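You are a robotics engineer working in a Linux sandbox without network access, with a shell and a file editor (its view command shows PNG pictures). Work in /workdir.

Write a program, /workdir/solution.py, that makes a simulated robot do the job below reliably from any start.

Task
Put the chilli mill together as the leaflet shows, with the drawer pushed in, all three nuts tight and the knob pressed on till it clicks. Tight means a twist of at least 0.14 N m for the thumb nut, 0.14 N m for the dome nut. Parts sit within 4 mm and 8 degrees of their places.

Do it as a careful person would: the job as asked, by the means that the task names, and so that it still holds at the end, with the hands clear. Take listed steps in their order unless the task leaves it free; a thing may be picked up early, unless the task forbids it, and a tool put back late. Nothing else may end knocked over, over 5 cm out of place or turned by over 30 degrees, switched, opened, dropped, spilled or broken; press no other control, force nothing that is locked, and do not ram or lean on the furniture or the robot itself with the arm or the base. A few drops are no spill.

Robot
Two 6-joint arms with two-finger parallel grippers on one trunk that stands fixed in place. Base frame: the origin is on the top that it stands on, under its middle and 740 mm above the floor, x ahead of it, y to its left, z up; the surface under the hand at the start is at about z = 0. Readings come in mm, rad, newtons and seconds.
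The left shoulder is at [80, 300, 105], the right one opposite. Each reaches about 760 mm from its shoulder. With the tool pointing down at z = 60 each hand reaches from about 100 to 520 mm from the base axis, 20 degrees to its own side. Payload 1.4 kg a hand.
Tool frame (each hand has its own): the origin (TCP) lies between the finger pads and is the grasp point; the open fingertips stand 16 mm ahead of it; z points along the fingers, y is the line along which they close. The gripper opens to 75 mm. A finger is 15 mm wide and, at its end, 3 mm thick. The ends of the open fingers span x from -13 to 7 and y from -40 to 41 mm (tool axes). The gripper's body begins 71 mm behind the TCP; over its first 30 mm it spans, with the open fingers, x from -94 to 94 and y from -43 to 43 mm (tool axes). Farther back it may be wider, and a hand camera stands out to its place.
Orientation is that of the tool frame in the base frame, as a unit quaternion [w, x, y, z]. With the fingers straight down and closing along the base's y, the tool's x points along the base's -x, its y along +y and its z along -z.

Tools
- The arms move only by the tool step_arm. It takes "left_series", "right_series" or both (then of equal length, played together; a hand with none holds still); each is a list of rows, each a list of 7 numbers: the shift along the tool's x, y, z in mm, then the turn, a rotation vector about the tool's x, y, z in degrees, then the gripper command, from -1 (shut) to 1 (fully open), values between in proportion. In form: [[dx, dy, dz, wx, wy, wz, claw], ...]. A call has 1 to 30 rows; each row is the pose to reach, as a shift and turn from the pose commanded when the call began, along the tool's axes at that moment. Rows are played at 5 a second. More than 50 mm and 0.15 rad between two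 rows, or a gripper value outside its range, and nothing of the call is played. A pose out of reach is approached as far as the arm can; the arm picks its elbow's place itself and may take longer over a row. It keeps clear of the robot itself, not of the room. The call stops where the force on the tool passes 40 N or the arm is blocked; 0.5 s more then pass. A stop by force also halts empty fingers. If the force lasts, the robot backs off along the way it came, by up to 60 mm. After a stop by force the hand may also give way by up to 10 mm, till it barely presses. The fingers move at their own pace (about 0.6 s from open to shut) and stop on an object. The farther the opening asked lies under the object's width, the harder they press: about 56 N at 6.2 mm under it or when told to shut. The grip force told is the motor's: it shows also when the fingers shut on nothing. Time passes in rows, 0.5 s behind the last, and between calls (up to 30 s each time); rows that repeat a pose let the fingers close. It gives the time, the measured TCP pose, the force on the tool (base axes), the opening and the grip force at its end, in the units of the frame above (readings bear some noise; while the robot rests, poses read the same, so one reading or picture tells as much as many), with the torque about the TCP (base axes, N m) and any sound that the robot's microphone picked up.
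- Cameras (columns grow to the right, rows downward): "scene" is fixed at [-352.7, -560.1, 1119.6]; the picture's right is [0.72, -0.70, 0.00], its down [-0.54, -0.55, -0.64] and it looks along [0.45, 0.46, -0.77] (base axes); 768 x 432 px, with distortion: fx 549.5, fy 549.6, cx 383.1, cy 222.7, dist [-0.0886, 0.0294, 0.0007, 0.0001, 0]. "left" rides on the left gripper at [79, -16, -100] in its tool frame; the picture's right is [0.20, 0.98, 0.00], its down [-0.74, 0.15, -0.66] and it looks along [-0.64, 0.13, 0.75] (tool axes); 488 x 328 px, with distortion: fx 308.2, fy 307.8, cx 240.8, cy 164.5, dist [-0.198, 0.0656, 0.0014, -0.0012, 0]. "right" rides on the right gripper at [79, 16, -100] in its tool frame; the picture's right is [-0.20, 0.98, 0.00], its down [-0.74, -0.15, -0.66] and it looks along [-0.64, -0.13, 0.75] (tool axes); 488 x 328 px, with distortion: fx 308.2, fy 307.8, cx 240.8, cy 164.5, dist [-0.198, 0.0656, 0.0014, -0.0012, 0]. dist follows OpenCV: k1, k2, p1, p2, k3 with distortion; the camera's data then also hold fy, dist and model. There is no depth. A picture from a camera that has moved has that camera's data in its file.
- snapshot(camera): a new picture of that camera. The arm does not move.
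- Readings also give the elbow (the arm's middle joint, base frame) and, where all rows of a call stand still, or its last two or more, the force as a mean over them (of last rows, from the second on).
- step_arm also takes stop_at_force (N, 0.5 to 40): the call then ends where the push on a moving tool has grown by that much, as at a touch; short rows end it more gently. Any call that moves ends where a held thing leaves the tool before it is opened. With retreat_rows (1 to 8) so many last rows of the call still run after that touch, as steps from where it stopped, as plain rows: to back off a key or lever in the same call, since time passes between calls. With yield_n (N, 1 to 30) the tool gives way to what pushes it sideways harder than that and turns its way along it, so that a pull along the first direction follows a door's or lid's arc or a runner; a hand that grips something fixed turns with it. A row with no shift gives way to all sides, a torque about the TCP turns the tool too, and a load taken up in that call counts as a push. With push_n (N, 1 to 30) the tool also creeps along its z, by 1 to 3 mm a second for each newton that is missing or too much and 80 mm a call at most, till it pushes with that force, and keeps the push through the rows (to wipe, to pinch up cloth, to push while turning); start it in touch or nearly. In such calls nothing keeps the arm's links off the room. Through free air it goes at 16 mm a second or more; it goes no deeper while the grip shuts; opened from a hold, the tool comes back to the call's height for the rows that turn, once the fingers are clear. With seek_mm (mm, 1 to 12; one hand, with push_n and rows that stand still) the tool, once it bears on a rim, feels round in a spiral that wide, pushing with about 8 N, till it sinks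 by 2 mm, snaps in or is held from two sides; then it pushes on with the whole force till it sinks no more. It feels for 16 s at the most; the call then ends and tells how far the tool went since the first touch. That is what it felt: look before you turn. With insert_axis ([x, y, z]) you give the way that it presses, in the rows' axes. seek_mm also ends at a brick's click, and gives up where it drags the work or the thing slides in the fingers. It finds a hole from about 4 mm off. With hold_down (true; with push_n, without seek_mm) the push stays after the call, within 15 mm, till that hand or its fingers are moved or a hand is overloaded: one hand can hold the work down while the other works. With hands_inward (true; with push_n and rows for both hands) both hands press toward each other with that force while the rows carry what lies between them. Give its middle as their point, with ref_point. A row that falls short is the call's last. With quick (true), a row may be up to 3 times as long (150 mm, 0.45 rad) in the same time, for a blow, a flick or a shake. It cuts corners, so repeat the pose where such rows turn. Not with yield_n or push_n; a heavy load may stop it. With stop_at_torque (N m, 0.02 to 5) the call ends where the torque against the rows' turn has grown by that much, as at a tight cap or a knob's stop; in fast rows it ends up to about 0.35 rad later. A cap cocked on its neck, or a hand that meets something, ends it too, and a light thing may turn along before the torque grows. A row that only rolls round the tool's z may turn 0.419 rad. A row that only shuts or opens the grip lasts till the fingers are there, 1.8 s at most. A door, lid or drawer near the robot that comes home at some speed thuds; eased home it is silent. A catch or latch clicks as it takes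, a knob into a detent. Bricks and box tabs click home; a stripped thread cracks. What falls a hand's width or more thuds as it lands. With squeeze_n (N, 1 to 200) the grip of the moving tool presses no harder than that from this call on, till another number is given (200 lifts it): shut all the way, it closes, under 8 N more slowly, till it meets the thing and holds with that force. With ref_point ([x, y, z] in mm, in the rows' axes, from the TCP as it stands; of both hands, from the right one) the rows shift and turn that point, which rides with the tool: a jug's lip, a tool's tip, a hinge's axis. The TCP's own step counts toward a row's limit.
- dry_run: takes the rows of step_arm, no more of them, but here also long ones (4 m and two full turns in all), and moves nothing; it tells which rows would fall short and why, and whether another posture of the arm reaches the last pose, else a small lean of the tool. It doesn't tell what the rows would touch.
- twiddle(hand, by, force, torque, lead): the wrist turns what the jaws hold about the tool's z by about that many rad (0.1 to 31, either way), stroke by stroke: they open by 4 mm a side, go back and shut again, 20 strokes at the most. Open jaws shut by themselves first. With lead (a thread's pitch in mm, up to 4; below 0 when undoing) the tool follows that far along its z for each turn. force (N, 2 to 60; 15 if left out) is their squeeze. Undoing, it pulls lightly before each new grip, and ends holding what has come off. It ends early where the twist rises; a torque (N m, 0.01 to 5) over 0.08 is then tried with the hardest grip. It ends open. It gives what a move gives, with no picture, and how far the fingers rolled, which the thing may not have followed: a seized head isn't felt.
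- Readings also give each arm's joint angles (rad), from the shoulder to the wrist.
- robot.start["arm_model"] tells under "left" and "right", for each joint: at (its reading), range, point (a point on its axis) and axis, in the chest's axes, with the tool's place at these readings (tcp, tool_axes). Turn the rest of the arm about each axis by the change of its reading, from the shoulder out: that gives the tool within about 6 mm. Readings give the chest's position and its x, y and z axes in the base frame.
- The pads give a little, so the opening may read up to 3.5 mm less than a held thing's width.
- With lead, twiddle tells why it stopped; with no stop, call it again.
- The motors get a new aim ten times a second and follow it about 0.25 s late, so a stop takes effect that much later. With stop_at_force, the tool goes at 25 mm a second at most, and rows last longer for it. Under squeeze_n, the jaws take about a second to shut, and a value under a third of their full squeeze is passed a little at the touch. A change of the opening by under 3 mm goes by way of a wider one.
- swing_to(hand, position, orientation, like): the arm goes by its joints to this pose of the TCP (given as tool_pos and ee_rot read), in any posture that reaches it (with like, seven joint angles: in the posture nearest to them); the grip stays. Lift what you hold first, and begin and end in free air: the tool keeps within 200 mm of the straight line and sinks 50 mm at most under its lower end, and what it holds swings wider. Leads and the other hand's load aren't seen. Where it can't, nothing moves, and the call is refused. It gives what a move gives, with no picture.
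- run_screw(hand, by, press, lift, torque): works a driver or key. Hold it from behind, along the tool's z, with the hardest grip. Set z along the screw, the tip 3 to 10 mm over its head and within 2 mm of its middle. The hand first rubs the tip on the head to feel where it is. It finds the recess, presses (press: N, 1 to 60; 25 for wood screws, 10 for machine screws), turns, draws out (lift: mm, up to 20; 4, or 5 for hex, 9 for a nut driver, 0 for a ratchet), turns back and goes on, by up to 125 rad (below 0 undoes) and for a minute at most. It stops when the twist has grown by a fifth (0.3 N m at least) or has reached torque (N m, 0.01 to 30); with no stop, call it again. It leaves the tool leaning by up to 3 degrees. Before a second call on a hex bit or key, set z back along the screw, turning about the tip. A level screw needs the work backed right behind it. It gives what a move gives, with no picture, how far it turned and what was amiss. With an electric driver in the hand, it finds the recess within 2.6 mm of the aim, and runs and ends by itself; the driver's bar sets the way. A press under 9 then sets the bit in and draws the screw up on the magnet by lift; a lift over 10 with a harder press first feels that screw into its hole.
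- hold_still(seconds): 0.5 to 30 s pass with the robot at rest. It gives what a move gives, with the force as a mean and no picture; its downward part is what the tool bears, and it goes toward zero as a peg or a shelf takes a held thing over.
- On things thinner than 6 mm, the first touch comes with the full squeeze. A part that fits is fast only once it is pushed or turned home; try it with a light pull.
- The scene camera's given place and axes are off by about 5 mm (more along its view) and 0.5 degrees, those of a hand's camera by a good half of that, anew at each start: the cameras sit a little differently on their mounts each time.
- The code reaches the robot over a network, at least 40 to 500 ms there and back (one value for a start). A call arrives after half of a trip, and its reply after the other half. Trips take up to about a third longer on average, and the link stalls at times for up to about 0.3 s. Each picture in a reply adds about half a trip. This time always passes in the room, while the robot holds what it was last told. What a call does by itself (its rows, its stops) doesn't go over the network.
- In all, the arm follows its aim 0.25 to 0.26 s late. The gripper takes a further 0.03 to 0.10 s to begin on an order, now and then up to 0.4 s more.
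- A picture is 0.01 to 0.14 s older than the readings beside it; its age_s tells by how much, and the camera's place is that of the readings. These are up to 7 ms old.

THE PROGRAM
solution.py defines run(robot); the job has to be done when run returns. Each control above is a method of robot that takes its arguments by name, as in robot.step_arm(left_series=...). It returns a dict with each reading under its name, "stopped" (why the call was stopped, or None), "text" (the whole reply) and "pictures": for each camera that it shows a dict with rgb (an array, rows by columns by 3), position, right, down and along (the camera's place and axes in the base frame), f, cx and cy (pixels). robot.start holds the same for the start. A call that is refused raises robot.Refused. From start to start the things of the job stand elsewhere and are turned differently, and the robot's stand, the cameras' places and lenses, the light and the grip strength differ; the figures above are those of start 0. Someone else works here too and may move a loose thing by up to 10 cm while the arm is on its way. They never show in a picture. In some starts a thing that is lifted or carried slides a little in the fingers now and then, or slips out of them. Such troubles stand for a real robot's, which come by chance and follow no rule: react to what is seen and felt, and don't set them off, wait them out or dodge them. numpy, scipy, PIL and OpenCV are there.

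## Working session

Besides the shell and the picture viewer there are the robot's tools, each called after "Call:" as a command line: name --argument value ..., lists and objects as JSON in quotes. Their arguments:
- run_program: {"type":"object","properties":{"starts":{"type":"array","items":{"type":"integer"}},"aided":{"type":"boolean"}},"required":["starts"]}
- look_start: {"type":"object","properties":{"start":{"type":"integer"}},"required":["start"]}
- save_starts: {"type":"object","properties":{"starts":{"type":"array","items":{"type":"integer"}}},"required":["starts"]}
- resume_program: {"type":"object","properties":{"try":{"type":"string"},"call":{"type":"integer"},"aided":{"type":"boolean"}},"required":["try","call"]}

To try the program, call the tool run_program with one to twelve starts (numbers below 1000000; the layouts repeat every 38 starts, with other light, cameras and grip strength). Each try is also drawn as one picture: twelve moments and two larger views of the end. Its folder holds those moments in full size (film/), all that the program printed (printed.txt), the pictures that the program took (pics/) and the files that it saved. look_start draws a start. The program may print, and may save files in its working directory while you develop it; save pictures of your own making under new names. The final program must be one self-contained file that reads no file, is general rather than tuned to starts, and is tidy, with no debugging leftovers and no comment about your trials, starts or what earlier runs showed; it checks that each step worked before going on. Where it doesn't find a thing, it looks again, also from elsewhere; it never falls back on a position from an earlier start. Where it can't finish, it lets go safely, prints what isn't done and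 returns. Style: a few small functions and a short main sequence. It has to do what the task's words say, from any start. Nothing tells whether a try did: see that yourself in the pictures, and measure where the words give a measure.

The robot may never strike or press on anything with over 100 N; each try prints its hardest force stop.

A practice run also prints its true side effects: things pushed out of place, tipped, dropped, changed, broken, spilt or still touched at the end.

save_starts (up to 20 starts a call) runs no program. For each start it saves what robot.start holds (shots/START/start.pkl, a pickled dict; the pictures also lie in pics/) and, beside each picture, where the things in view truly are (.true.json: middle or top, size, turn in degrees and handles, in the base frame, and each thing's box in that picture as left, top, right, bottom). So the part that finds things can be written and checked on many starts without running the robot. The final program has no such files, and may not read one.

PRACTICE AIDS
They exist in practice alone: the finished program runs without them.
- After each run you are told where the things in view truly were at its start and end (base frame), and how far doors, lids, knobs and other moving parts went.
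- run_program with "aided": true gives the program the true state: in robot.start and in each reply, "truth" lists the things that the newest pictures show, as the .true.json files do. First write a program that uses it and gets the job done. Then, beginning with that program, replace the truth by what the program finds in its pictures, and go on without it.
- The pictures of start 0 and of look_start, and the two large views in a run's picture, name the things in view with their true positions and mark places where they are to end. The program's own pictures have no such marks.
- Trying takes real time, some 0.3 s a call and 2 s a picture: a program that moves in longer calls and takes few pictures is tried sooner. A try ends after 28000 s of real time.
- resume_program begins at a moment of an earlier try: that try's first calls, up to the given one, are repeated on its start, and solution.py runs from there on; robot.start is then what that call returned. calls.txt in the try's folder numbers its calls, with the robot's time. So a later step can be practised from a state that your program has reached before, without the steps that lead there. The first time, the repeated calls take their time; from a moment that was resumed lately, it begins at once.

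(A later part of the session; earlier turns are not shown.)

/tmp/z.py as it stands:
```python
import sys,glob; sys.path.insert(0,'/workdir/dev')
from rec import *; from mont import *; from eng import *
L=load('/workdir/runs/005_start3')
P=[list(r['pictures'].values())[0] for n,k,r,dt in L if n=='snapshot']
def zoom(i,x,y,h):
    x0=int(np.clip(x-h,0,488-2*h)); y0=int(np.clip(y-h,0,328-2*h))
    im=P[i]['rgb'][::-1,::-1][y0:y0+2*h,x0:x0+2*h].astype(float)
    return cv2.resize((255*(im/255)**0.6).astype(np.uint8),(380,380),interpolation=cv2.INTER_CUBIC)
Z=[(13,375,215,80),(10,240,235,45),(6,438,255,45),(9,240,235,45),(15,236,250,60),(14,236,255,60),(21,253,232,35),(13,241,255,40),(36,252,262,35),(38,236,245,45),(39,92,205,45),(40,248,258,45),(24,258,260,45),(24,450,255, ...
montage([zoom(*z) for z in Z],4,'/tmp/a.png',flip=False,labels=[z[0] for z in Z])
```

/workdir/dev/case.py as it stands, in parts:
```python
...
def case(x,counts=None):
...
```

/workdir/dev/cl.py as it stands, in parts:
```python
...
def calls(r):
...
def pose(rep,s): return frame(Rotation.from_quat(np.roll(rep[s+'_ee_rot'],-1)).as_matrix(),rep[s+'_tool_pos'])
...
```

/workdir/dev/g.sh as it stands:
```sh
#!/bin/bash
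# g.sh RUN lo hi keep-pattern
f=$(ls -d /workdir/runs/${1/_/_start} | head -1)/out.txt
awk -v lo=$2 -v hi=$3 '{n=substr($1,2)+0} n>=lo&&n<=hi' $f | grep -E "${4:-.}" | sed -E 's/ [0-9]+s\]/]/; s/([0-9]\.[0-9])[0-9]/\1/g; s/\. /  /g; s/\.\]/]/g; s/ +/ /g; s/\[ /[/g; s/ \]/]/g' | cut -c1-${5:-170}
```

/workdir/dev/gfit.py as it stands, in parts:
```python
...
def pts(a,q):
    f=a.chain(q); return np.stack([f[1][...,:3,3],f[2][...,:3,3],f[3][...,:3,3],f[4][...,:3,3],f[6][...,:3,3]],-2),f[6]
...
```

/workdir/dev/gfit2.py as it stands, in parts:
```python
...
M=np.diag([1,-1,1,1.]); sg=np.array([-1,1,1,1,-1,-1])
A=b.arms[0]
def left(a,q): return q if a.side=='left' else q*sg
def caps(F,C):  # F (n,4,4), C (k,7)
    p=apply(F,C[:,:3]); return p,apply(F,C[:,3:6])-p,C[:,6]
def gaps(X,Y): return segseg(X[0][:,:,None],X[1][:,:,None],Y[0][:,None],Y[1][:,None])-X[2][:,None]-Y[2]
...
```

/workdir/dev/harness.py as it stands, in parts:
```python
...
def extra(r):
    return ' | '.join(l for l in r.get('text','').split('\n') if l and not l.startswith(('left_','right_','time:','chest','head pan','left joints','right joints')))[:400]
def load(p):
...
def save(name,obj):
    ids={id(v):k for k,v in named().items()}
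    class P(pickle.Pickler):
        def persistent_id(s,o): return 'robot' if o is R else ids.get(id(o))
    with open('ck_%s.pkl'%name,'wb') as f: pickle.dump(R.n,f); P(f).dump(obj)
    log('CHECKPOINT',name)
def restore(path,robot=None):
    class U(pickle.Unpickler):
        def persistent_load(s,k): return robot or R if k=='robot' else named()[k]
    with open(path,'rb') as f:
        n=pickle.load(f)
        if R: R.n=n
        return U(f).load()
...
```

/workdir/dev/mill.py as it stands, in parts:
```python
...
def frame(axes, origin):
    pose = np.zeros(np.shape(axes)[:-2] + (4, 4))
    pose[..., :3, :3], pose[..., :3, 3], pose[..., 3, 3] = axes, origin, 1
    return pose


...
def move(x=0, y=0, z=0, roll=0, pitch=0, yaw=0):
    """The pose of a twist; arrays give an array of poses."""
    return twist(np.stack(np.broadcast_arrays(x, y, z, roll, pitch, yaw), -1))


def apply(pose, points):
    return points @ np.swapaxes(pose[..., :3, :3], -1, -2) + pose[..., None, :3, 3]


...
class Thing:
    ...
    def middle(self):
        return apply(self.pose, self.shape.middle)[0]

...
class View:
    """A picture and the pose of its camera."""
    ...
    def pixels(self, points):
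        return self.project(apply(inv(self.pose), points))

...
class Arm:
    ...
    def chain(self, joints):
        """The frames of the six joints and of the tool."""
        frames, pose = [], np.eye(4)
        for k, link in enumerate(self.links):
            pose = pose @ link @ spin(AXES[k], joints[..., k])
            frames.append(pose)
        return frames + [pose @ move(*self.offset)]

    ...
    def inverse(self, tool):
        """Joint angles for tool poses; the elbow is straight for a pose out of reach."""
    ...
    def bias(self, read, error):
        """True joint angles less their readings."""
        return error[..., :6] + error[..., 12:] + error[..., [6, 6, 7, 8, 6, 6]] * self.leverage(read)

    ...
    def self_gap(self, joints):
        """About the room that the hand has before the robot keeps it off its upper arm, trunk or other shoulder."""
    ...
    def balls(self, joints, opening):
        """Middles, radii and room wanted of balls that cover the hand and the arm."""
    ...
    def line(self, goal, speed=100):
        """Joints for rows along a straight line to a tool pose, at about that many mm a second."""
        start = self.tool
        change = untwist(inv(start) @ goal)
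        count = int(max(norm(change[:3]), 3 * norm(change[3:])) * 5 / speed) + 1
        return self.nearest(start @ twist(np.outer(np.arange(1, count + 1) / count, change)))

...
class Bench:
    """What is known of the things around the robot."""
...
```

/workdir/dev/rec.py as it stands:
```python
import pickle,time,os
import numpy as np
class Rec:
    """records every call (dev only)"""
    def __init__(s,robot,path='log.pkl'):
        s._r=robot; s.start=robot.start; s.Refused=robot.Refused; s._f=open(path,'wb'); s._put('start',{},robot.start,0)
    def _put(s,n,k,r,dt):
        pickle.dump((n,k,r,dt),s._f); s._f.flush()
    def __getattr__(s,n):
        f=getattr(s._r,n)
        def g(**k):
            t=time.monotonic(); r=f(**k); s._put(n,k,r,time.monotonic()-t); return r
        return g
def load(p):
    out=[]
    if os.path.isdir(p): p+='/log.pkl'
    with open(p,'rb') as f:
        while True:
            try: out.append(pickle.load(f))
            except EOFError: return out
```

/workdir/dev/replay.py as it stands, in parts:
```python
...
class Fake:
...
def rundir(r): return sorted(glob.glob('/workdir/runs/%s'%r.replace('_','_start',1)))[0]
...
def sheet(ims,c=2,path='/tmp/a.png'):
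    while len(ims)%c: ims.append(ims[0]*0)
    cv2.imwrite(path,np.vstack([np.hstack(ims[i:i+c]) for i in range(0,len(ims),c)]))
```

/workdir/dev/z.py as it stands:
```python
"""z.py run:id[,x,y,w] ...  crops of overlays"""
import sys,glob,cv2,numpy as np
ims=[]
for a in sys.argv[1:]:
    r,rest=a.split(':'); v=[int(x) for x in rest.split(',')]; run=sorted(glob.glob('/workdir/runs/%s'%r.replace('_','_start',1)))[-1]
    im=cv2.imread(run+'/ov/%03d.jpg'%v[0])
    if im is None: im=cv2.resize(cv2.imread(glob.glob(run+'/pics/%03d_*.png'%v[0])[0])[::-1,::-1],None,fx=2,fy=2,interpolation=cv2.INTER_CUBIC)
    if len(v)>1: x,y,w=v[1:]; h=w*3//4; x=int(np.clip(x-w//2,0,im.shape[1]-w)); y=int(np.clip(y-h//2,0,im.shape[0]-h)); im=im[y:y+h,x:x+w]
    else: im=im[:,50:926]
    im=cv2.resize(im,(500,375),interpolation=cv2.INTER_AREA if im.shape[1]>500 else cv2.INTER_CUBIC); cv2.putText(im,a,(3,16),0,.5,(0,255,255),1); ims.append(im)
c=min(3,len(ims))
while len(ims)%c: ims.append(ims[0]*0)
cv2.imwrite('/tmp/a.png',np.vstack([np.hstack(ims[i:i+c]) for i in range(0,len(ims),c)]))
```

```bash
cd /workdir/dev; cat > gfit3.py <<'E'
import sys; sys.path.insert(0,'/workdir/dev')
from gfit2 import *
rng=np.random.default_rng(0); Q=[];O=[];isB=[];Wy=[]
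for a,oa,orr,B,W,OK in D:
    o=OK[rng.choice(len(OK),500)]; o=np.r_[o,OK[np.argsort(a.self_gap(OK))[:1500:15]]]
    q=left(a,np.r_[B,o]); Q.append(q); O.append(np.broadcast_to(left(a.twin,oa),q.shape)); isB+=[1]*len(B)+[0]*len(o); Wy+=list(W)+['']*len(o)
Q=np.concatenate(Q); O=np.concatenate(O); isB=np.array(isB,bool); Wy=np.array(Wy)
f=A.chain(Q); g=[M@x for x in A.chain(O)]; base=np.broadcast_to(move(*A.base),f[0].shape); I=np.broadcast_to(np.eye(4),f[0].shape)
def tables(x):
    h,y=x[:24],x[24:]
    Hh=np.array([*[[h[0],s*h[1],h[2],h[3],s*h[4],h[5],h[6]] for s in (1,-1)],*[[h[0],s*h[1],h[2],h[7],s*h[8],h[9],h[6]] for s in (1,-1)],[h[10],h[11],h[12],h[10],-h[11],h[12],h[13]],[-44,0,h[14],-44,0,-166,h[15]],[*h[16:19],*h[19:22],h[22]]])
    return dict(bar=np.array([[y[0],y[1],y[2],y[0],-y[1],y[2],y[3]]]),sh=np.array([[y[4],0,y[5],y[6],0,y[7],y[8]]]),up=np.array([[y[9],0,y[10],y[11],0,y[12],y[13]]]),fore=np.array([[y[14],0,y[15],y[16],0,y[17],y[18]]]),wr=np.array([[0,0,y[19],74,0,y[20],y[21]]]),hand=Hh,mast=np.array([[y[22],0,y[23],y[24],0,y[25],y[26]],[y[27],0,y[28],y[29],0,600,y[30]]]))
def rods(f,base,t): return [np.concatenate(z,-1 if z[0].ndim==1 else 1) for z in zip(caps(base,t['bar']),caps(f[0],t['sh']),caps(f[1],t['up']),caps(f[2],t['fore']),caps(f[3],t['wr']),caps(f[6],t['hand']))]
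sl=lambda X,s:(X[0][:,s],X[1][:,s],X[2][s])
def parts(x):
    t=tables(x); me=rods(f,base,t); tw=rods(g,M@base,t); n=len(Q)
    return [gaps(sl(me,slice(5,None)),sl(me,slice(0,3))).reshape(n,-1),gaps(sl(me,slice(2,None)),caps(I,t['mast'])).reshape(n,-1),gaps(sl(me,slice(3,None)),tw).reshape(n,-1)]
x0=np.array([-2,37,7,5,56,-70,3, -87,52,-68, -30,41,-73,22, -100,30, 80,-15,-110,70,-25,-115,15, 0,  17,87,43,27, 12,70,29,105,41, 6,-24,262,15,30, 0,0,252,0,30, 0,0,30, 0,0,0,60,50, 0,80,-190,35.])
x=x0
for T in (4,1.5):
    def res(x):
        G=np.concatenate(parts(x),1); m=G.min(1); G=m-T*np.log(np.exp(-(G-m[:,None])/T).sum(1))+T*.7; return np.r_[G[isB],np.minimum(G[~isB],0),(x-x0)*.12]
    x=least_squares(res,x,loss='soft_l1',f_scale=2,max_nfev=14).x; p=np.array([z.min(1) for z in parts(x)]); m=p.min(0)
    for k in range(3): s=isB&(p.argmin(0)==k); print(T,k,s.sum(),np.percentile(m[s],[0,2,10,25,50,75,90,98,100]))
    print(np.percentile(m[~isB],[0,.1,1,5]))
for k,v in tables(x).items(): print(k,v.round().astype(int).tolist())
np.save('/tmp/gx.npy',x)
P,T_=pts(A,Q)
for i in np.flatnonzero(isB&(m>12)): print(m[i].round(),p[:,i].round(),P[i,4].round(),Q[i].round(1),Wy[i][-9:])
E
time OPENBLAS_NUM_THREADS=1 python gfit3.py
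```

```text
4 0 493 [-9.4 -7.5 -5.3 -3.7 -1.8  0.4  2.3  7.3 31.7]
4 1 70 [-13.  -11.3  -8.2  -4.9  -1.7   1.7   9.1  55.   72. ]
4 2 369 [-15.2  -8.7  -6.3  -4.   -1.3   1.2   3.7   9.2  55.3]
[-8.7 -5.2 -1.6  5.9]
1.5 0 492 [-8.8 -6.2 -4.2 -2.7 -0.7  1.1  2.8  7.7 32.1]
1.5 1 71 [-13.7 -10.1  -6.9  -3.5  -0.5   2.2  10.5  55.8  73.7]
1.5 2 369 [-15.4  -7.9  -5.5  -3.1  -0.6   1.6   4.    9.   48.1]
[-8.7 -4.3 -0.8  6.8]
bar [[16, 84, 38, 16, -84, 38, 26]]
sh [[6, 0, 91, 14, 0, 103, 55]]
up [[27, 0, -11, 226, 0, 22, 38]]
fore [[-36, 0, -21, 250, 0, -22, 53]]
wr [[0, 0, -33, 74, 0, 74, 31]]
hand [[1, 37, 15, 3, 60, -66, 3], [1, -37, 15, 3, -60, -66, 3], [1, 37, 15, -98, 55, -60, 3], [1, -37, 15, -98, -55, -60, 3], [-41, 63, -65, -41, -63, -65, 1], [-44, 0, -168, -44, 0, -166, 35], [87, -16, -110, 82, -27, -112, 12]]
mast [[-6, 0, 6, -4, 0, 19, 61], [10, 0, 69, -193, 0, 600, 20]]
32.0 [ 32. 197. 336.] [132. 440.  70.] [ 1.3 -1.7  2.   1.6 -0.1 -1.8] ot's body
41.0 [172.  60.  41.] [ 88. -94. 270.] [-1.5 -1.3  0.7  1.6 -0.2 -0.4] other arm
13.0 [140.  13. 105.] [ 93. -15.  49.] [-1.5 -1.6  1.9  1.   0.2  1.6] ot's body
14.0 [140.  14.  99.] [123. -58. 109.] [-1.7 -1.7  2.2  0.2 -0.5  1. ] ot's body
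34.0 [232.  44.  34.] [ 110. -111.  214.] [-1.5 -1.3  1.   1.4 -0.5 -1.1] other arm
48.0 [196.  83.  48.] [  77. -108.  297.] [-1.6 -1.4  0.8  1.4 -0.1  0.7] other arm
21.0 [141.  21.  74.] [ 78.  36. 163.] [-1.8 -1.6  1.5  1.6 -0.2  0.9] ot's body
24.0 [ 24.  50. 208.] [161. 222.  51.] [-1.5 -1.5  2.2  1.6 -0.8 -1.3] ot's body
14.0 [ 14.  64. 217.] [192. 224.  27.] [-1.3 -1.3  2.1  1.6 -0.4  1.6] ot's body
35.0 [174.  35.  80.] [ 87.  -2. 208.] [-1.8 -1.5  1.3  1.7 -0.2  1.4] ot's body
22.0 [230.  80.  22.] [ 177. -104.  214.] [-1.6 -1.3  1.1  1.4 -0.5  1.5] other arm
14.0 [260.  84.  14.] [ 163. -308.  117.] [-1.4 -0.7  0.5  1.2  0.2  1.6] other arm
18.0 [ 18. 253. 391.] [ 80. 417.  64.] [ 1.4 -1.5  2.   1.6 -0.  -0.1] ot's body
74.0 [80. 74. 97.] [240.  77.  24.] [-1.2 -1.5  2.   1.1 -0.3  1.9] other arm
12.0 [281. 198.  12.] [ 328. -215.   60.] [-0.9 -0.8  1.4 -0.2  0.7 -0.8] other arm
49.0 [ 52.  49. 151.] [236. 103.  99.] [-1.5 -1.6  2.2  1.1 -0.9  1.6] other arm
60.0 [83. 60. 98.] [227.  74.  56.] [-1.4 -1.3  1.8  1.3 -0.6  1.6] other arm
real	3m46.020s
user	3m17.984s
sys	0m27.885s
```

```bash
cd /workdir/dev; for s in 40 42 43 47 54 59 62 65 66; do echo -n "== $s: "; ./g.sh 020_$s 0 9999 'STEP [0-9]|TROUBLE|STOP' 140 | grep -v 'torque grew' | sed -E 's/STEP ([0-9]+).*/S\1/; s/TROUBLE //; s/STOP step_arm stopped in row/STOP/; s/; the comm.*//' | tr '\n' ' ' | cut -c1-1100; echo; done; grep -h -i 'heard\|click\|snap\|crack' ../runs/020_*/out.txt | sed -E 's/^\[[0-9]+ [0-9]+s\] *//' | sort | uniq -c | sort -rn | head
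```

```text
== 40: [28] S0 [88] STOP 9 (left hand): the held thing left the tool [88] the left arm was stopped on its way [91] S0 [131] S1 [161] S2 [205] S3 [233] S4 [335] S5 [457] S6 [491] S7 [542] S8 [550] a place is out of reach for the left arm [550] S8 [586] S9 [717] S10 

== 42: [27] S0 [85] S1 [122] S2 [173] S3 [211] S4 [311] S5 [446] S6 [485] S7 [498] a place is out of reach for the left arm [498] S7 [506] a place is out of reach for the left arm [506] S7 [513] STOP swing_to stopped (left hand): the arm was blocked (hand on the robot's body) [514] a place is out of reach for the left arm [514] S7 [520] a place is out of reach for the left arm [520] S7 [536] no grip on the spacer ring leads to its place [536] S7 [536] no grip on the spacer ring leads to its place [536] S7 [536] no grip on the spacer ring leads to its place [536] S7 [536] no grip on the spacer ring leads to its place [538] a place is out of reach for the left arm 

== 43: [36] S0 [76] S1 [113] S2 [189] S3 [220] S4 [314] S5 [422] S6 [464] S7 [470] a place is out of reach for the right arm [470] S7 [519] S8 [531] the left arm does not get to its place [531] S8 [541] the left arm does not get to its place [541] S8 [606] S9 [624] a place is out of reach for the left arm [624] S9 [636] a place is out of reach for the left arm [636] S9 [650] a place is out of reach for the left arm [650] S9 [785] S10 

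== 47: [23] S0 [87] S1 [118] S2 [130] a place is out of reach for the right arm [134] S2 [147] a place is out of reach for the right arm [151] S2 [162] the left arm does not get to its place [165] S2 [175] a place is out of reach for the right arm [179] S2 [259] S3 [308] S4 [403] S5 [503] S6 [544] S7 [579] S8 [594] STOP 10 (right hand): the held thing left the tool [594] the right arm was stopped on its way [597] S8 [645] the right arm does not get to its place [645] S8 [665] the right arm does not get to its place [669] STOP 3 (right hand): the force on the tool passed its limit at 40 N (the readings are from after the stop); th [676] S8 [813] S9 

== 54: [32] S0 [106] S1 [137] S2 [227] the burr ring does not go down [241] S2 [333] the burr ring does not go down [346] S2 [392] S3 [408] STOP 9 (right hand): the held thing left the tool [408] the right arm was stopped on its way [411] S3 [459] S4 [573] S5 [672] S6 [709] S7 [737] S8 [766] S9 [915] S10 

== 59: [31] S0 [127] S1 [154] S2 [199] S3 [233] S4 [245] the left arm does not get to its place [245] S4 [339] S5 [449] S6 [483] S7 [520] S8 [534] STOP 10 (left hand): the held thing left the tool [534] the left arm was stopped on its way [537] S8 [589] S9 [726] S10 [739] the left arm does not get to its place [739] S10 

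== 62: [43] S0 [103] S1 [129] S2 [164] S3 [224] S4 [330] S5 [349] the thumb nut is not in the fingers [351] S5 [403] STOP 5 (right hand): the held thing left the tool [403] the thumb nut is not in the fingers [406] S5 [570] S6 [622] S7 [656] S8 [700] S9 [708] a place is out of reach for the left arm [708] S9 [720] a place is out of reach for the right arm [720] S9 [730] a place is out of reach for the right arm [730] S9 [733] a place is out of reach for the right arm [733] S9 [736] a place is out of reach for the right arm [736] S9 [746] a place is out of reach for the right arm [751] S9 [764] a place is out of reach for the left arm [764] S9 [771] a place is out of reach for the left arm 

== 65: [28] S0 [59] the left arm does not get to its place [59] S0 [124] S1 [159] S2 [195] S3 [230] S4 [340] S5 [451] S6 [489] S7 [529] S8 [577] S9 [734] S10 

== 66: [17] S0 [106] S1 [148] S2 [217] S3 [230] STOP 5 (left hand): the held thing left the tool [230] the hopper is not in the fingers [233] S3 [266] S4 [390] S5 [499] S6 [520] STOP 9 (left hand): the held thing left the tool [520] the left arm was stopped on its way [523] S6 [570] S7 [603] S8 [603] no grip on the crank leads to its place [603] S8 [603] no grip on the crank leads to its place [603] S8 [603] no grip on the crank leads to its place [603] S8 [603] no grip on the crank leads to its place [603] S8 [603] no grip on the crank leads to its place [603] S8 [603] no grip on the crank leads to its place [603] S8 [603] no grip on the crank leads to its place [603] S8 [603] no grip on the crank leads to its place 

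      5 text: heard: snap
      2 text: heard: thud | stopped in row 9 (left hand): the held thing left the tool; the commanded pose is now the measured one
```

```bash
cd /workdir/dev; python cl.py 020_43:523:531 020_43:536:541 020_47:157:162 020_47:638:645 020_47:660:670 020_59:239:245 020_59:733:739 020_65:53:59 020_50:798:804| cut -c1-125
```

```text
020_43
524 l 2 at [293.1  -4.  192.2] off [-1.6  1.2 -5.2] [-1  9  4  9  1  2] F [-0.6 -0.3 -0.6] w 48.1 slack 0.51 
525 l 14 at [174.8  59.5  68.7] off [ 4.4  3.2 -2.1] [  7  26 -21  23 -23 -18] F [ 1.3 -1.   1. ] w 48.1 slack 0.75 
527 l 5 at [169.2  41.6  29.1] off [ 2.8 10.4  4.9] [ 12 -38  10  35 -26  12] F [1.2 5.4 6. ] w 47.8 slack 0.79 
528 l 2 at [169.1  41.6  28.7] off [ 9.2  4.2 14. ] [ 18 -46 -19  41 -33 -18] F [ 1.   6.4 11.4] w 47.8 slack 0.79 
529 l 2 at [168.8  41.5  28.7] off [11.4  4.9 16.5] [ 22 -55 -23  48 -40 -20] F [ 1.4  7.5 13.1] w 47.8 slack 0.79 
530 l 2 at [168.6  41.3  28.7] off [13.7  5.  18.3] [ 26 -60 -26  51 -46 -24] F [ 2.1  8.8 15.9] w 47.8 slack 0.79 
531 l 2 at [168.5  41.3  28.7] off [15.8  4.8 18.9] [ 29 -58 -31  54 -51 -24] F [ 2.7  9.1 16.3] w 47.8 slack 0.79 
020_43
537 l 5 at [165.   38.2  29. ] off [ 3.2 -2.  17.8] [  9 -32 -41  58   1  12] F [-1.   2.1 12.5] w 41.5 slack 0.45 
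538 l 2 at [164.4  38.   28.9] off [ 7.8 -1.  22.2] [ 10 -41 -48  65 -25 -18] F [-0.5  1.9 16.2] w 41.5 slack 0.45 
539 l 2 at [164.3  38.   28.7] off [ 9.7 -2.2 26. ] [ 10 -49 -55  71 -33 -22] F [-0.5  1.3 20.1] w 41.5 slack 0.45 
540 l 2 at [164.2  38.1  28.4] off [11.1 -4.3 28.9] [  8 -55 -61  73 -40 -23] F [-0.5  2.4 20.1] w 41.5 slack 0.44 
541 l 2 at [164.2  38.3  28.2] off [12.3 -5.1 29.6] [  7 -59 -59  67 -49 -26] F [ 0.4  1.  20.7] w 41.5 slack 0.44 
020_47
158 l 5 at [168.8 224.3  35.5] off [  8.4 -19.   12.3] [-24 -68 -56  26  21 -15] F [-1.1 -1.7  4.6] w 62.0 slack 0.29 
159 l 2 at [169.1 224.6  32.9] off [ 10.4 -20.6  12.1] [-30 -72 -59  21  22  10] F [-1.1 -1.   4.3] w 62.0 slack 0.30 
160 l 2 at [168.9 225.2  32.9] off [ 17.4 -29.2   3.7] [-39 -76 -66 -28  20   3] F [-1.  -2.5  3.7] w 62.0 slack 0.30 
161 l 2 at [168.6 224.9  32.6] off [ 19.7 -25.8   8.2] [-45 -79 -70  -7  -7   6] F [-1.5 -1.5  5.4] w 62.0 slack 0.30 
162 l 2 at [168.9 225.3  32.6] off [ 18.8 -30.8   5.1] [-45 -81 -73 -22  21  13] F [-2.3 -2.2  4.6] w 62.0 slack 0.30 
020_47
638 r 2 at [ 284.4 -126.6   93.5] off [-3.1 -3.1 -4.9] [ 0 -3 17 -1  1 -1] F [-1.8 -0.3 -1.5] w 47.7 slack 0.81 
639 r 23 at [ 309.9 -114.    70. ] off [0.6 0.6 3.4] [  7 -10 -14  16  15  -8] F [0.7 0.7 1.8] w 47.7 slack 0.33 
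641 r 5 at [309.5 -94.4  33.9] off [ 6.8 -6.5  9.1] [-19 -36 -23  54  26  -3] F [-1.8 -5.5  9.4] w 47.7 slack 0.25 
642 r 2 at [309.3 -94.1  33.7] off [11.2 -8.2 11.3] [-26 -43 -29  60  32  23] F [ -2.6 -10.   15.4] w 47.7 slack 0.25 
643 r 2 at [309.  -93.9  33.7] off [ 14.6 -10.1  13.5] [-35 -50 -34  67  34  28] F [ -1.  -10.6  18.6] w 47.7 slack 0.25 
644 r 2 at [308.8 -93.6  33.6] off [ 17.6 -11.5  14.9] [-41 -56 -37  70  40  37] F [  0.2 -11.5  20.9] w 47.7 slack 0.25 
645 r 2 at [308.7 -93.6  33.6] off [ 19.3 -11.6  15. ] [-42 -54 -43  73  43  39] F [  0.9 -11.1  23.3] w 47.7 slack 0.25 
020_47
661 r 3 at [ 230.4 -234.2   39.9] off [-3.4  5.2 11.9] [ 10 -53 -30  68 -38 -17] F [-7.4  1.8 18.8] w 21.1 slack 0.44 
662 r 2 at [ 230.4 -234.3   39.8] off [-3.5  7.9 13.1] [ 13 -59 -40  76 -47 -18] F [-7.6  3.9 19.3] w 21.1 slack 0.44 
663 r 2 at [ 230.1 -235.3   39.4] off [-4.1  9.1 13.5] [ 17 -62 -43  81 -52 -22] F [-8.7  5.8 21.1] w 21.1 slack 0.44 
664 r 2 at [ 230.  -235.6   39.2] off [-4.7 10.7 13.1] [ 21 -61 -48  85 -60 -25] F [-9.6  5.4 22.5] w 21.1 slack 0.44 
665 r 2 at [ 230.1 -235.5   39.3] off [-4.3 12.6 13.1] [ 25 -62 -51  84 -61 -27] F [-10.1   7.2  24.1] w 21.1 slack 0.44 
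666 r 5 at [ 227.9 -238.7   66.2] off [-0.4 -2.  -7.5] [ -3  23  18 -30   2   0] F [ 0.3  0.  -2. ] w 21.1 slack 0.31 
667 r 8 at [ 243.7 -159.1   48. ] off [-2.4 -2.3 -4.9] [ -6  18 -10  14 -30  16] F [ 0.5  1.4 -1.4] w 21.1 slack 0.61 
669 r 3 at [ 244.7 -157.7   42.1] off [-3.2  3.7 11.1] [  6 -51 -29  63 -32  -5] F [-0.3  0.   3.7] w 21.1 slack 0.64 stopped
670 r 0 at [ 244.6 -157.6   42.1] off [-0.1  0.1  0. ] [1 0 0 0 0 1] F [-0.2 -0.8  0.3] w 21.1 slack 0.64 
020_59
239 l 14 at [ 282.9 -165.5   84.7] off [ -2.8   1.  -14.4] [ -1  40 -22  24   8   4] F [ 3.  -4.1  1.2] w 50.9 slack 0.23 
241 l 5 at [ 280.5 -177.7   36.9] off [ 2.1  2.6 13.5] [ 10 -17 -20  32  15   3] F [-0.2  1.7 -0.4] w 50.9 slack 0.34 
242 l 2 at [ 279.5 -179.1   40.6] off [  4.5   6.2 -17.8] [ 12  47 -25  30  -2   8] F [ 3.8 -4.3  0.7] w 50.9 slack 0.34 
243 l 2 at [ 278.1 -175.8   34.6] off [ 7.1 -5.   5.9] [ 12  -2 -14 -16  15  10] F [ 1.6 -1.9  4.2] w 50.9 slack 0.36 
244 l 2 at [ 277.2 -178.4   41.1] off [  7.3   5.4 -26.6] [ 12  39  26 -23 -15   4] F [-0.4 -0.1 -1.9] w 51.1 slack 0.35 
245 l 2 at [ 277.5 -180.1   42.8] off [ 3.2 -2.1  8.3] [  9 -22  14 -19  16   3] F [-2.   5.1 -1.3] w 51.1 slack 0.34 
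020_59
733 l 24 at [ 232.4 -155.8   86.8] off [  0.7   3.4 -15. ] [  1  42 -21  25 -12 -11] F [ 2.8 -3.9  0.9] w 54.3 slack 0.16 
735 l 5 at [ 215.9 -173.8   53. ] off [ 8.   0.5 15.5] [  9 -13 -39  35 -19  12] F [ 0.9 -1.2  1.2] w 54.3 slack 0.34 
736 l 2 at [ 218.1 -173.5   51.1] off [  0.6   1.2 -11. ] [ -3  41 -36  31 -14   8] F [ 2.1 -4.8  1.1] w 54.3 slack 0.36 
737 l 2 at [ 215.5 -173.9   49.3] off [  0.2   1.9 -11.1] [  7  41 -31  31  17  12] F [ 2.8 -4.4  0.8] w 54.3 slack 0.36 
738 l 2 at [ 220.8 -179.6   56.5] off [ -2.7   6.4 -16.1] [ 0 33 -3 27  0 -2] F [ 1.7 -2.5 -0.4] w 54.3 slack 0.37 
739 l 2 at [ 213.8 -170.    42.6] off [ 2.1 -4.6 -2.5] [  6  13 -10 -13  16   3] F [ 1.5 -1.8  0.5] w 54.3 slack 0.36 
020_65
53 l 10 at [340.2 770.3  95.5] off [-4.4 -8.1  5.2] [ -8 -36  38  12 -20  18] F [-2.  -4.4 -1. ] w 74.7 slack 0.33 
55 l 5 at [353.4 788.6  52.1] off [-7.8 -4.3  5.7] [  3 -27  21  23 -16  13] F [-2.3 -4.9 -0.7] w 74.7 slack 0.33 
56 l 2 at [349.3 785.   42.6] off [ 1.7  6.6 13.6] [ -2 -13 -19  -6 -18  -3] F [-0.3 -1.9  1. ] w 74.7 slack 0.33 
57 l 2 at [352.6 784.   44. ] off [ -5.8  -2.2 -23.2] [  3  49 -19  29 -11   8] F [1.1 3.4 0. ] w 74.7 slack 0.33 
58 l 2 at [350.4 786.6  48. ] off [ -1.5  -4.5 -22. ] [ -2  43 -11  22  -1   1] F [2.5 5.5 1.3] w 74.7 slack 0.34 
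59 l 2 at [354.2 789.6  55.3] off [ 2.   2.4 10.5] [  2 -20   5 -13  13   8] F [-1.9 -3.8 -1.5] w 74.7 slack 0.32 
020_50
798 r 22 at [ 125.2 -179.4   62.6] off [0.1 1.5 6.5] [  0 -19 -13  21  -6  -5] F [-0.4  1.   0.7] w 40.3 slack 0.11 
800 r 5 at [ 125.9 -176.8   34.6] off [11.4 20.4 22.7] [  -2 -107  -71   53  -21  -13] F [-0.7 -0.3  7. ] w 40.3 slack 0.28 
801 r 2 at [ 126.5 -177.2   33.5] off [12.  22.7 24. ] [   5 -115  -77   56  -21  -15] F [-0.1 -1.2  7.6] w 40.3 slack 0.28 
802 r 2 at [ 126.9 -177.2   32.5] off [13.6 24.7 25.2] [   5 -124  -82   58  -20  -13] F [-0.2 -1.3  7.8] w 40.3 slack 0.29 
803 r 2 at [ 126.8 -176.5   31.1] off [17.9 24.7 24.3] [   6 -129  -85   53    9   14] F [-1.2  0.   7.5] w 40.3 slack 0.30 
804 r 2 at [ 127.3 -177.    30.9] off [15.7 28.  24.6] [   2 -129  -88   53  -18    5] F [-1.4 -0.1  8.1] w 40.3 slack 0.30 
```

```bash
cd /workdir/dev; cat > /tmp/t.py <<'E'
import sys; sys.path.insert(0,'/workdir/dev')
from cl import *
np.set_printoptions(precision=2)
for r,ns,k in (('020_50',(798,800,801,804),1),('020_47',(156,158,159,162),0)):
    L=calls(rundir(r)); b=Bench(Fake(L[0][2])); a=b.arms[k]
    for n in ns:
        rep=L[n][2]
        if a.side+'_ee_rot' not in rep: continue
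        q=a.inverse(pose(rep,a.side)); print(n,q,H.extra(rep),np.array(L[n][1][a.side+'_series'][-1]),rep[a.side+'_wrist_torque'])
E
python /tmp/t.py; ./g.sh 020_43 519 545 'plan|fit|load' 150; ./g.sh 020_47 636 670 'plan|fit|load' 190;  python z.py 020_43:526 020_43:536 020_47:640 020_47:659 020_50:799 020_47:157
```

```text
798 [ 0.95 -1.28  1.81  1.67 -0.08  0.08] the right forearm leant on something, up to 9 N [ 311.43  111.73   64.36    8.56   49.26 -107.79    0.09] [-0.03, 0.04, 0.02]
800 [ 0.95 -1.33  1.91  1.5  -0.09  0.09] the right forearm leant on something, up to 31 N [-11.27  -3.69  46.82   1.01  -0.22   0.57   0.09] [-0.05, 0.11, 0.0]
801 [ 0.95 -1.33  1.91  1.49 -0.08  0.09] the right forearm leant on something, up to 33 N | hardest press of base, trunk or arm so far: 33 N [ 0.22 -1.78  3.11  0.07  0.46  0.43  0.09] [-0.12, 0.09, -0.03]
804 [ 0.95 -1.33  1.92  1.48 -0.08  0.09] the right forearm leant on something, up to 37 N | hardest press of base, trunk or arm so far: 37 N [ 0.55 -4.56  0.87  2.07  0.03  0.16  0.09] [-0.07, 0.05, -0.02]
156 [-0.84 -1.31  1.81  1.7  -0.18 -0.13]  [ 244.14 -145.92   83.8   -16.19   32.01  104.14    0.65] [0.03, 0.06, 0.03]
158 [-0.83 -1.36  1.96  1.48 -0.19 -0.07] the left forearm leant on something, up to 21 N [-6.9  -1.82 49.14  0.73 -1.25  3.16  0.65] [0.01, 0.07, 0.06]
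159 [-0.83 -1.36  1.96  1.47 -0.2  -0.07] the left forearm leant on something, up to 22 N [ 0.82 -0.58  3.37  0.12  0.61 -1.78  0.65] [-0.04, 0.07, 0.03]
162 [-0.83 -1.36  1.97  1.47 -0.2  -0.07] the left forearm leant on something, up to 25 N [ 3.89  4.99  0.28 -1.8   0.86 -0.17  0.65] [-0.06, 0.05, 0.01]
[519] fit spacer ring s67 l255 [0.3 0.2 -0.2 0.1 0.1 -0.2] at [309.5 -52.6 163.1] lean 0.2 yaw 109.0
[519] plan ['crank'] -> left 0.7 tilt 30 az -71
[526] fit crank s62 l420 [1.8 -0.5 -3.0 4.4 4.8 -0.0] at [156.3 23.4 1.1] lean 0.5 yaw -54.1
[531] plan ['crank'] -> left 5.5 tilt 8 az -20
[536] fit crank s70 l466 [-1.7 -4.3 -1.6 -0.0 0.4 0.1] at [154.5 19.0 -1.2] lean 0.4 yaw -54.0
[541] plan ['crank'] -> right 5.6 tilt 8 az -30
[640] fit crank s59 l460 [-1.7 0.1 -2.2 2.1 0.0 1.7] at [317.5 -90.3 29.7] lean 177.6 yaw -116.5
[645] plan ['crank'] -> right 25.0 tilt 135 az 120
[650] fit crank s53 l412 [1.0 3.0 1.8 -0.0 2.3 1.0] at [318.3 -87.3 31.7] lean 177.7 yaw 125.5
[655] fit crank s62 l756 [-0.5 -1.8 1.6 -0.6 -1.5 -0.4] at [317.8 -89.0 32.8] lean 177.2 yaw -159.0
[658] fit crank s47 l601 [1.4 -0.0 -0.7 2.3 0.6 2.1] at [320.6 -90.1 60.1] lean 176.6 yaw 175.4
[658] load crank [-1.5 -95.7 50.1 2.7 -179.7 5.3] spindle[315 10 137] y-89 t0 crank[315 -124 49] y-88 t177 knob[430 -149 28] y-64 t0
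[660] fit crank s59 l634 [-0.2 0.0 0.2 -0.1 -0.4 0.0] at [238.2 -242.0 40.2] lean 91.7 yaw -152.1
[660] load crank [-83.4 -247.8 30.2 -31.8 112.4 -110.0] spindle[315 10 137] y-89 t0 crank[239 -254 77] y1 t91 knob[430 -149 28] y-64 t0
[668] fit crank s60 l621 [-0.0 0.0 0.0 0.1 -0.0 -0.1] at [254.8 -172.1 39.1] lean 90.7 yaw -121.6
[668] load crank [-67.1 -177.9 29.1 -59.2 87.8 -91.1] spindle[315 10 137] y-89 t0 crank[262 -174 77] y56 t91 knob[430 -149 28] y-64 t0[ WARN:0@0.043] global loadsave.cpp:275 findDecoder imread_('/workdir/runs/020_start47/ov/659.jpg'): can't open/read file: check file path/integrity
Traceback (most recent call last):
  File "/workdir/dev/z.py", line 7, in <module>
    if im is None: im=cv2.resize(cv2.imread(glob.glob(run+'/pics/%03d_*.png'%v[0])[0])[::-1,::-1],None,fx=2,fy=2,interpolation=cv2.INTER_CUBIC)
                                            ~~~~~~~~~~~~~~~~~~~~~~~~~~~~~~~~~~~~~~^^^
IndexError: list index out of range
```

View /tmp/a.png

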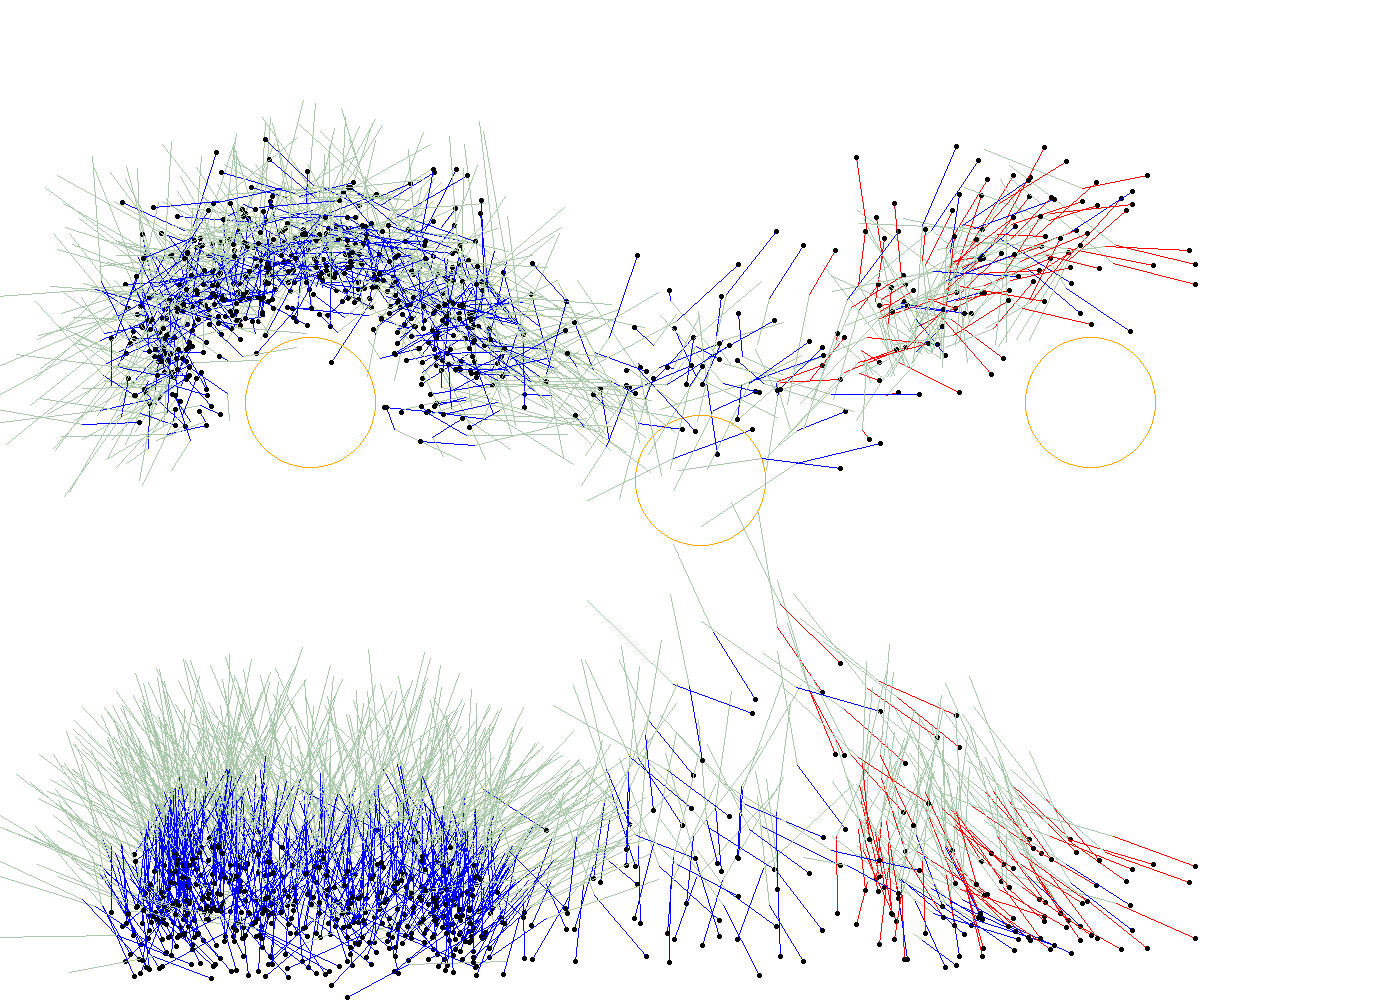

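```bash
cd /workdir/dev; cat > /tmp/t.py <<'E'
import sys; sys.path.insert(0,'/workdir/dev')
from gfit2 import *
import re,glob
np.set_printoptions(precision=2)
hand_=np.array([[1,37,15,3,60,-66,3],[1,-37,15,3,-60,-66,3],[1,37,15,-98,55,-60,3],[1,-37,15,-98,-55,-60,3],[-41,63,-65,-41,-63,-65,1],[-44,0,-168,-44,0,-166,35],[87,-16,-110,82,-27,-112,12.]])
for r in sorted(glob.glob('/workdir/runs/0[12]*/out.txt')):
    ns=[(int(m.group(1)),m.group(2),m.group(3),m.group(4)) for m in re.finditer(r'\[(\d+) \d+s\].*the (left|right) (\w+ ?\w*) leant on something, up to (\d+)',open(r).read())]
    if not ns: continue
    L=calls(r[:-8]); last=-9
    for n,side,what,F in ns:
        if n-last>3 and n<len(L) and side+'_ee_rot' in L[n][2]:
            a=b.arms[side=='right']; rep=L[n][2]; q=left(a,a.inverse(frame(Rotation.from_quat(np.roll(rep[side+'_ee_rot'],-1)).as_matrix(),rep[side+'_tool_pos'])))[None]; f=A.chain(q); Hh=caps(f[6],hand_)
            g=[gaps(Hh,caps(F_,np.array([c],float)))[0,:,0] for F_,c in ((move(*A.base)[None],[16,84,38,16,-84,38,26]),(f[0],[6,0,91,14,0,103,55]),(f[1],[27,0,-11,226,0,22,38]))]
            print(r.split('/')[3],n,side,what,F,q[0],f[6][0,:3,3].round(),[(int(x.min()),int(x.argmin())) for x in g])
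        last=n
E
python /tmp/t.py; python z.py 020_43:526 020_43:536 020_47:640 020_47:658 020_50:799 020_47:157
```

```text
020_start47 158 left forearm 21 [-0.83 -1.36  1.96  1.48 -0.19 -0.07] [169. 224.  36.] [(35, 1), (45, 6), (18, 6)]
020_start50 798 right forearm 9 [-0.95 -1.28  1.81  1.67  0.08 -0.08] [125. 179.  63.] [(29, 1), (63, 0), (40, 6)]
020_start50 832 right forearm 8 [-0.94 -1.27  1.8   1.68  0.07 -0.07] [129. 181.  65.] [(28, 1), (63, 0), (39, 6)]
```

View /tmp/a.png

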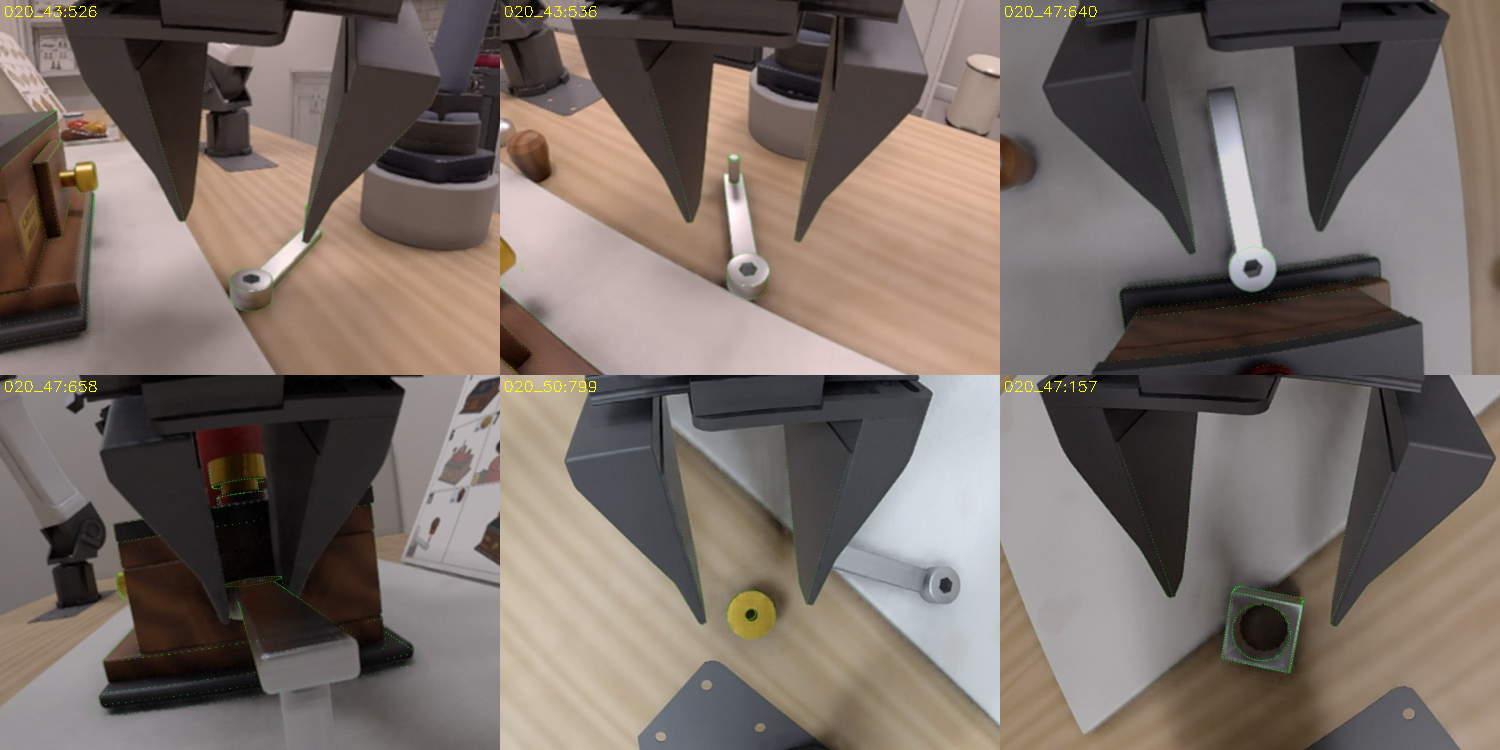

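```bash
cd /workdir/dev; cat > /tmp/t.py <<'E'
import sys; sys.path.insert(0,'/workdir/dev')
from cl import *
np.set_printoptions(precision=1)
for r,ck,ns,k in (('020_50','ck_5_806',(798,800,804),1),('020_47','ck_2_165',(156,158,162),0)):
    L=calls(rundir(r)); b=H.restore(rundir(r)+'/'+ck+'.pkl',Fake(L[0][2])); a=b.arms[k]; print(b.case.pose[:3,3],a.error[9:12],[(p.kind.name,p.middle.round()) for p in b.loose+b.fitted if p.kind in (SPINDLE,HOPPER)])
    for n in ns:
        q=a.inverse(pose(L[n][2],a.side)); f=a.chain(q+a.bias(q,a.error)); print(n,[(f[i][:3,3]+a.error[9:12]).round() for i in (2,3,4,6)])
        sp=[p for p in b.loose+b.fitted if p.kind is SPINDLE][0]; top=apply(sp.pose,np.array([[0,0,122.]]))-a.error[9:12]; print('    top in link2',apply(inv(f[2]),top),'link3',apply(inv(f[3]),top),'link4',apply(inv(f[4]),top))
E
python /tmp/t.py; ls ../runs/020_start50/film | head -20
```

```text
[320.  -97.9  10.1] [12.9 -2.  -5.1] [('spindle', array([320., -98., 137.])), ('hopper', array([320., -98., 119.]))]
798 [array([ 129., -224.,  353.]), array([257., -46., 228.]), array([230., -83., 170.]), array([ 141., -188.,   66.])]
    top in link2 [[262.3 -81.5 -28.4]] link3 [[ 26.6 -81.5  14.1]] link4 [[-14.1 -78.8 -51.6]]
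800 [array([ 123., -233.,  356.]), array([246., -60., 219.]), array([223., -91., 156.]), array([ 142., -186.,   37.])]
    top in link2 [[273.8 -82.7 -10.9]] link3 [[ 11.4 -82.7  21.3]] link4 [[-21.3 -79.2 -67. ]]
804 [array([ 122., -233.,  356.]), array([244., -61., 218.]), array([222., -92., 154.]), array([ 143., -186.,   34.])]
    top in link2 [[274.7 -82.8  -8.6]] link3 [[  9.5 -82.8  22. ]] link4 [[-22.  -79.8 -68.2]]
[322.6   5.5  10. ] [ 9.3 -4.2 -1.4] [('hopper', array([ 439., -305.,   40.])), ('spindle', array([323.,   6., 137.]))]
156 [array([128., 232., 359.]), array([277.,  69., 238.]), array([248., 101., 178.]), array([176., 214.,  70.])]
    top in link2 [[339.6  -9.2   2.4]] link3 [[-13.   -9.2  86.4]] link4 [[-86.4   5.8 -87.3]]
158 [array([120., 242., 362.]), array([261.,  89., 220.]), array([237., 115., 155.]), array([177., 221.,  34.])]
    top in link2 [[349.3 -11.5  39.6]] link3 [[-30.9 -11.5 100.2]] link4 [[-100.2    7.7 -105.3]]
162 [array([121., 241., 362.]), array([262.,  89., 217.]), array([237., 116., 152.]), array([177., 222.,  31.])]
    top in link2 [[347.4 -12.5  43.7]] link3 [[-33.9 -12.5  99.1]] link4 [[ -99.1    7.5 -108.4]]
00_0s.png
01_51s.png
02_114s.png
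03_168s.png
04_240s.png
05_380s.png
06_529s.png
07_830s.png
08_970s.png
09_1135s.png
10_1401s.png
11_1553s.png
```

```bash
cd /workdir/dev; cat > /tmp/t.py <<'E'
import sys; sys.path.insert(0,'/workdir/dev')
from cl import *
ims=[]
for r in ('020_40','020_50','020_47','020_54'):
    st=pickle.load(open(rundir(r)+'/log.pkl','rb'))[2]; b=Bench(Fake(st)); v=View(st['pictures']['scene']); k=4
    im=cv2.resize((255*(v.rgb[...,::-1]/255)**.7).astype(np.uint8),None,fx=k,fy=k,interpolation=cv2.INTER_CUBIC)
    for a in b.arms:
        f=a.chain(a.read); P=lambda p:tuple(((v.pixels(p[None])[0]+.5)*k).astype(int))
        for i in (1,2,3): cv2.line(im,P(f[i][:3,3]),P(f[i+1][:3,3]),(0,255,0),1)
        cv2.line(im,P(f[4][:3,3]),P(f[6][:3,3]),(0,255,0),1)
        c,rad,_=a.balls(a.read,75)
        for p,r_ in zip(c,rad):
            if r_>30: cv2.circle(im,P(p),int(k*r_*v.focus[0]/norm(p-v.pose[:3,3])),(0,255,255),1)
        for z in (0,50,100): cv2.circle(im,P(apply(f[3],np.array([[0,0,z]]))[0]),4,(0,0,255),-1)
        x,y=P(f[3][:3,3]); x=np.clip(x,250,im.shape[1]-250); y=np.clip(y+60,250,im.shape[0]-250); ims.append(im[y-250:y+250,x-250:x+250])
sheet(ims[:6],3)
E
python /tmp/t.py
```

```text
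(no output)
```

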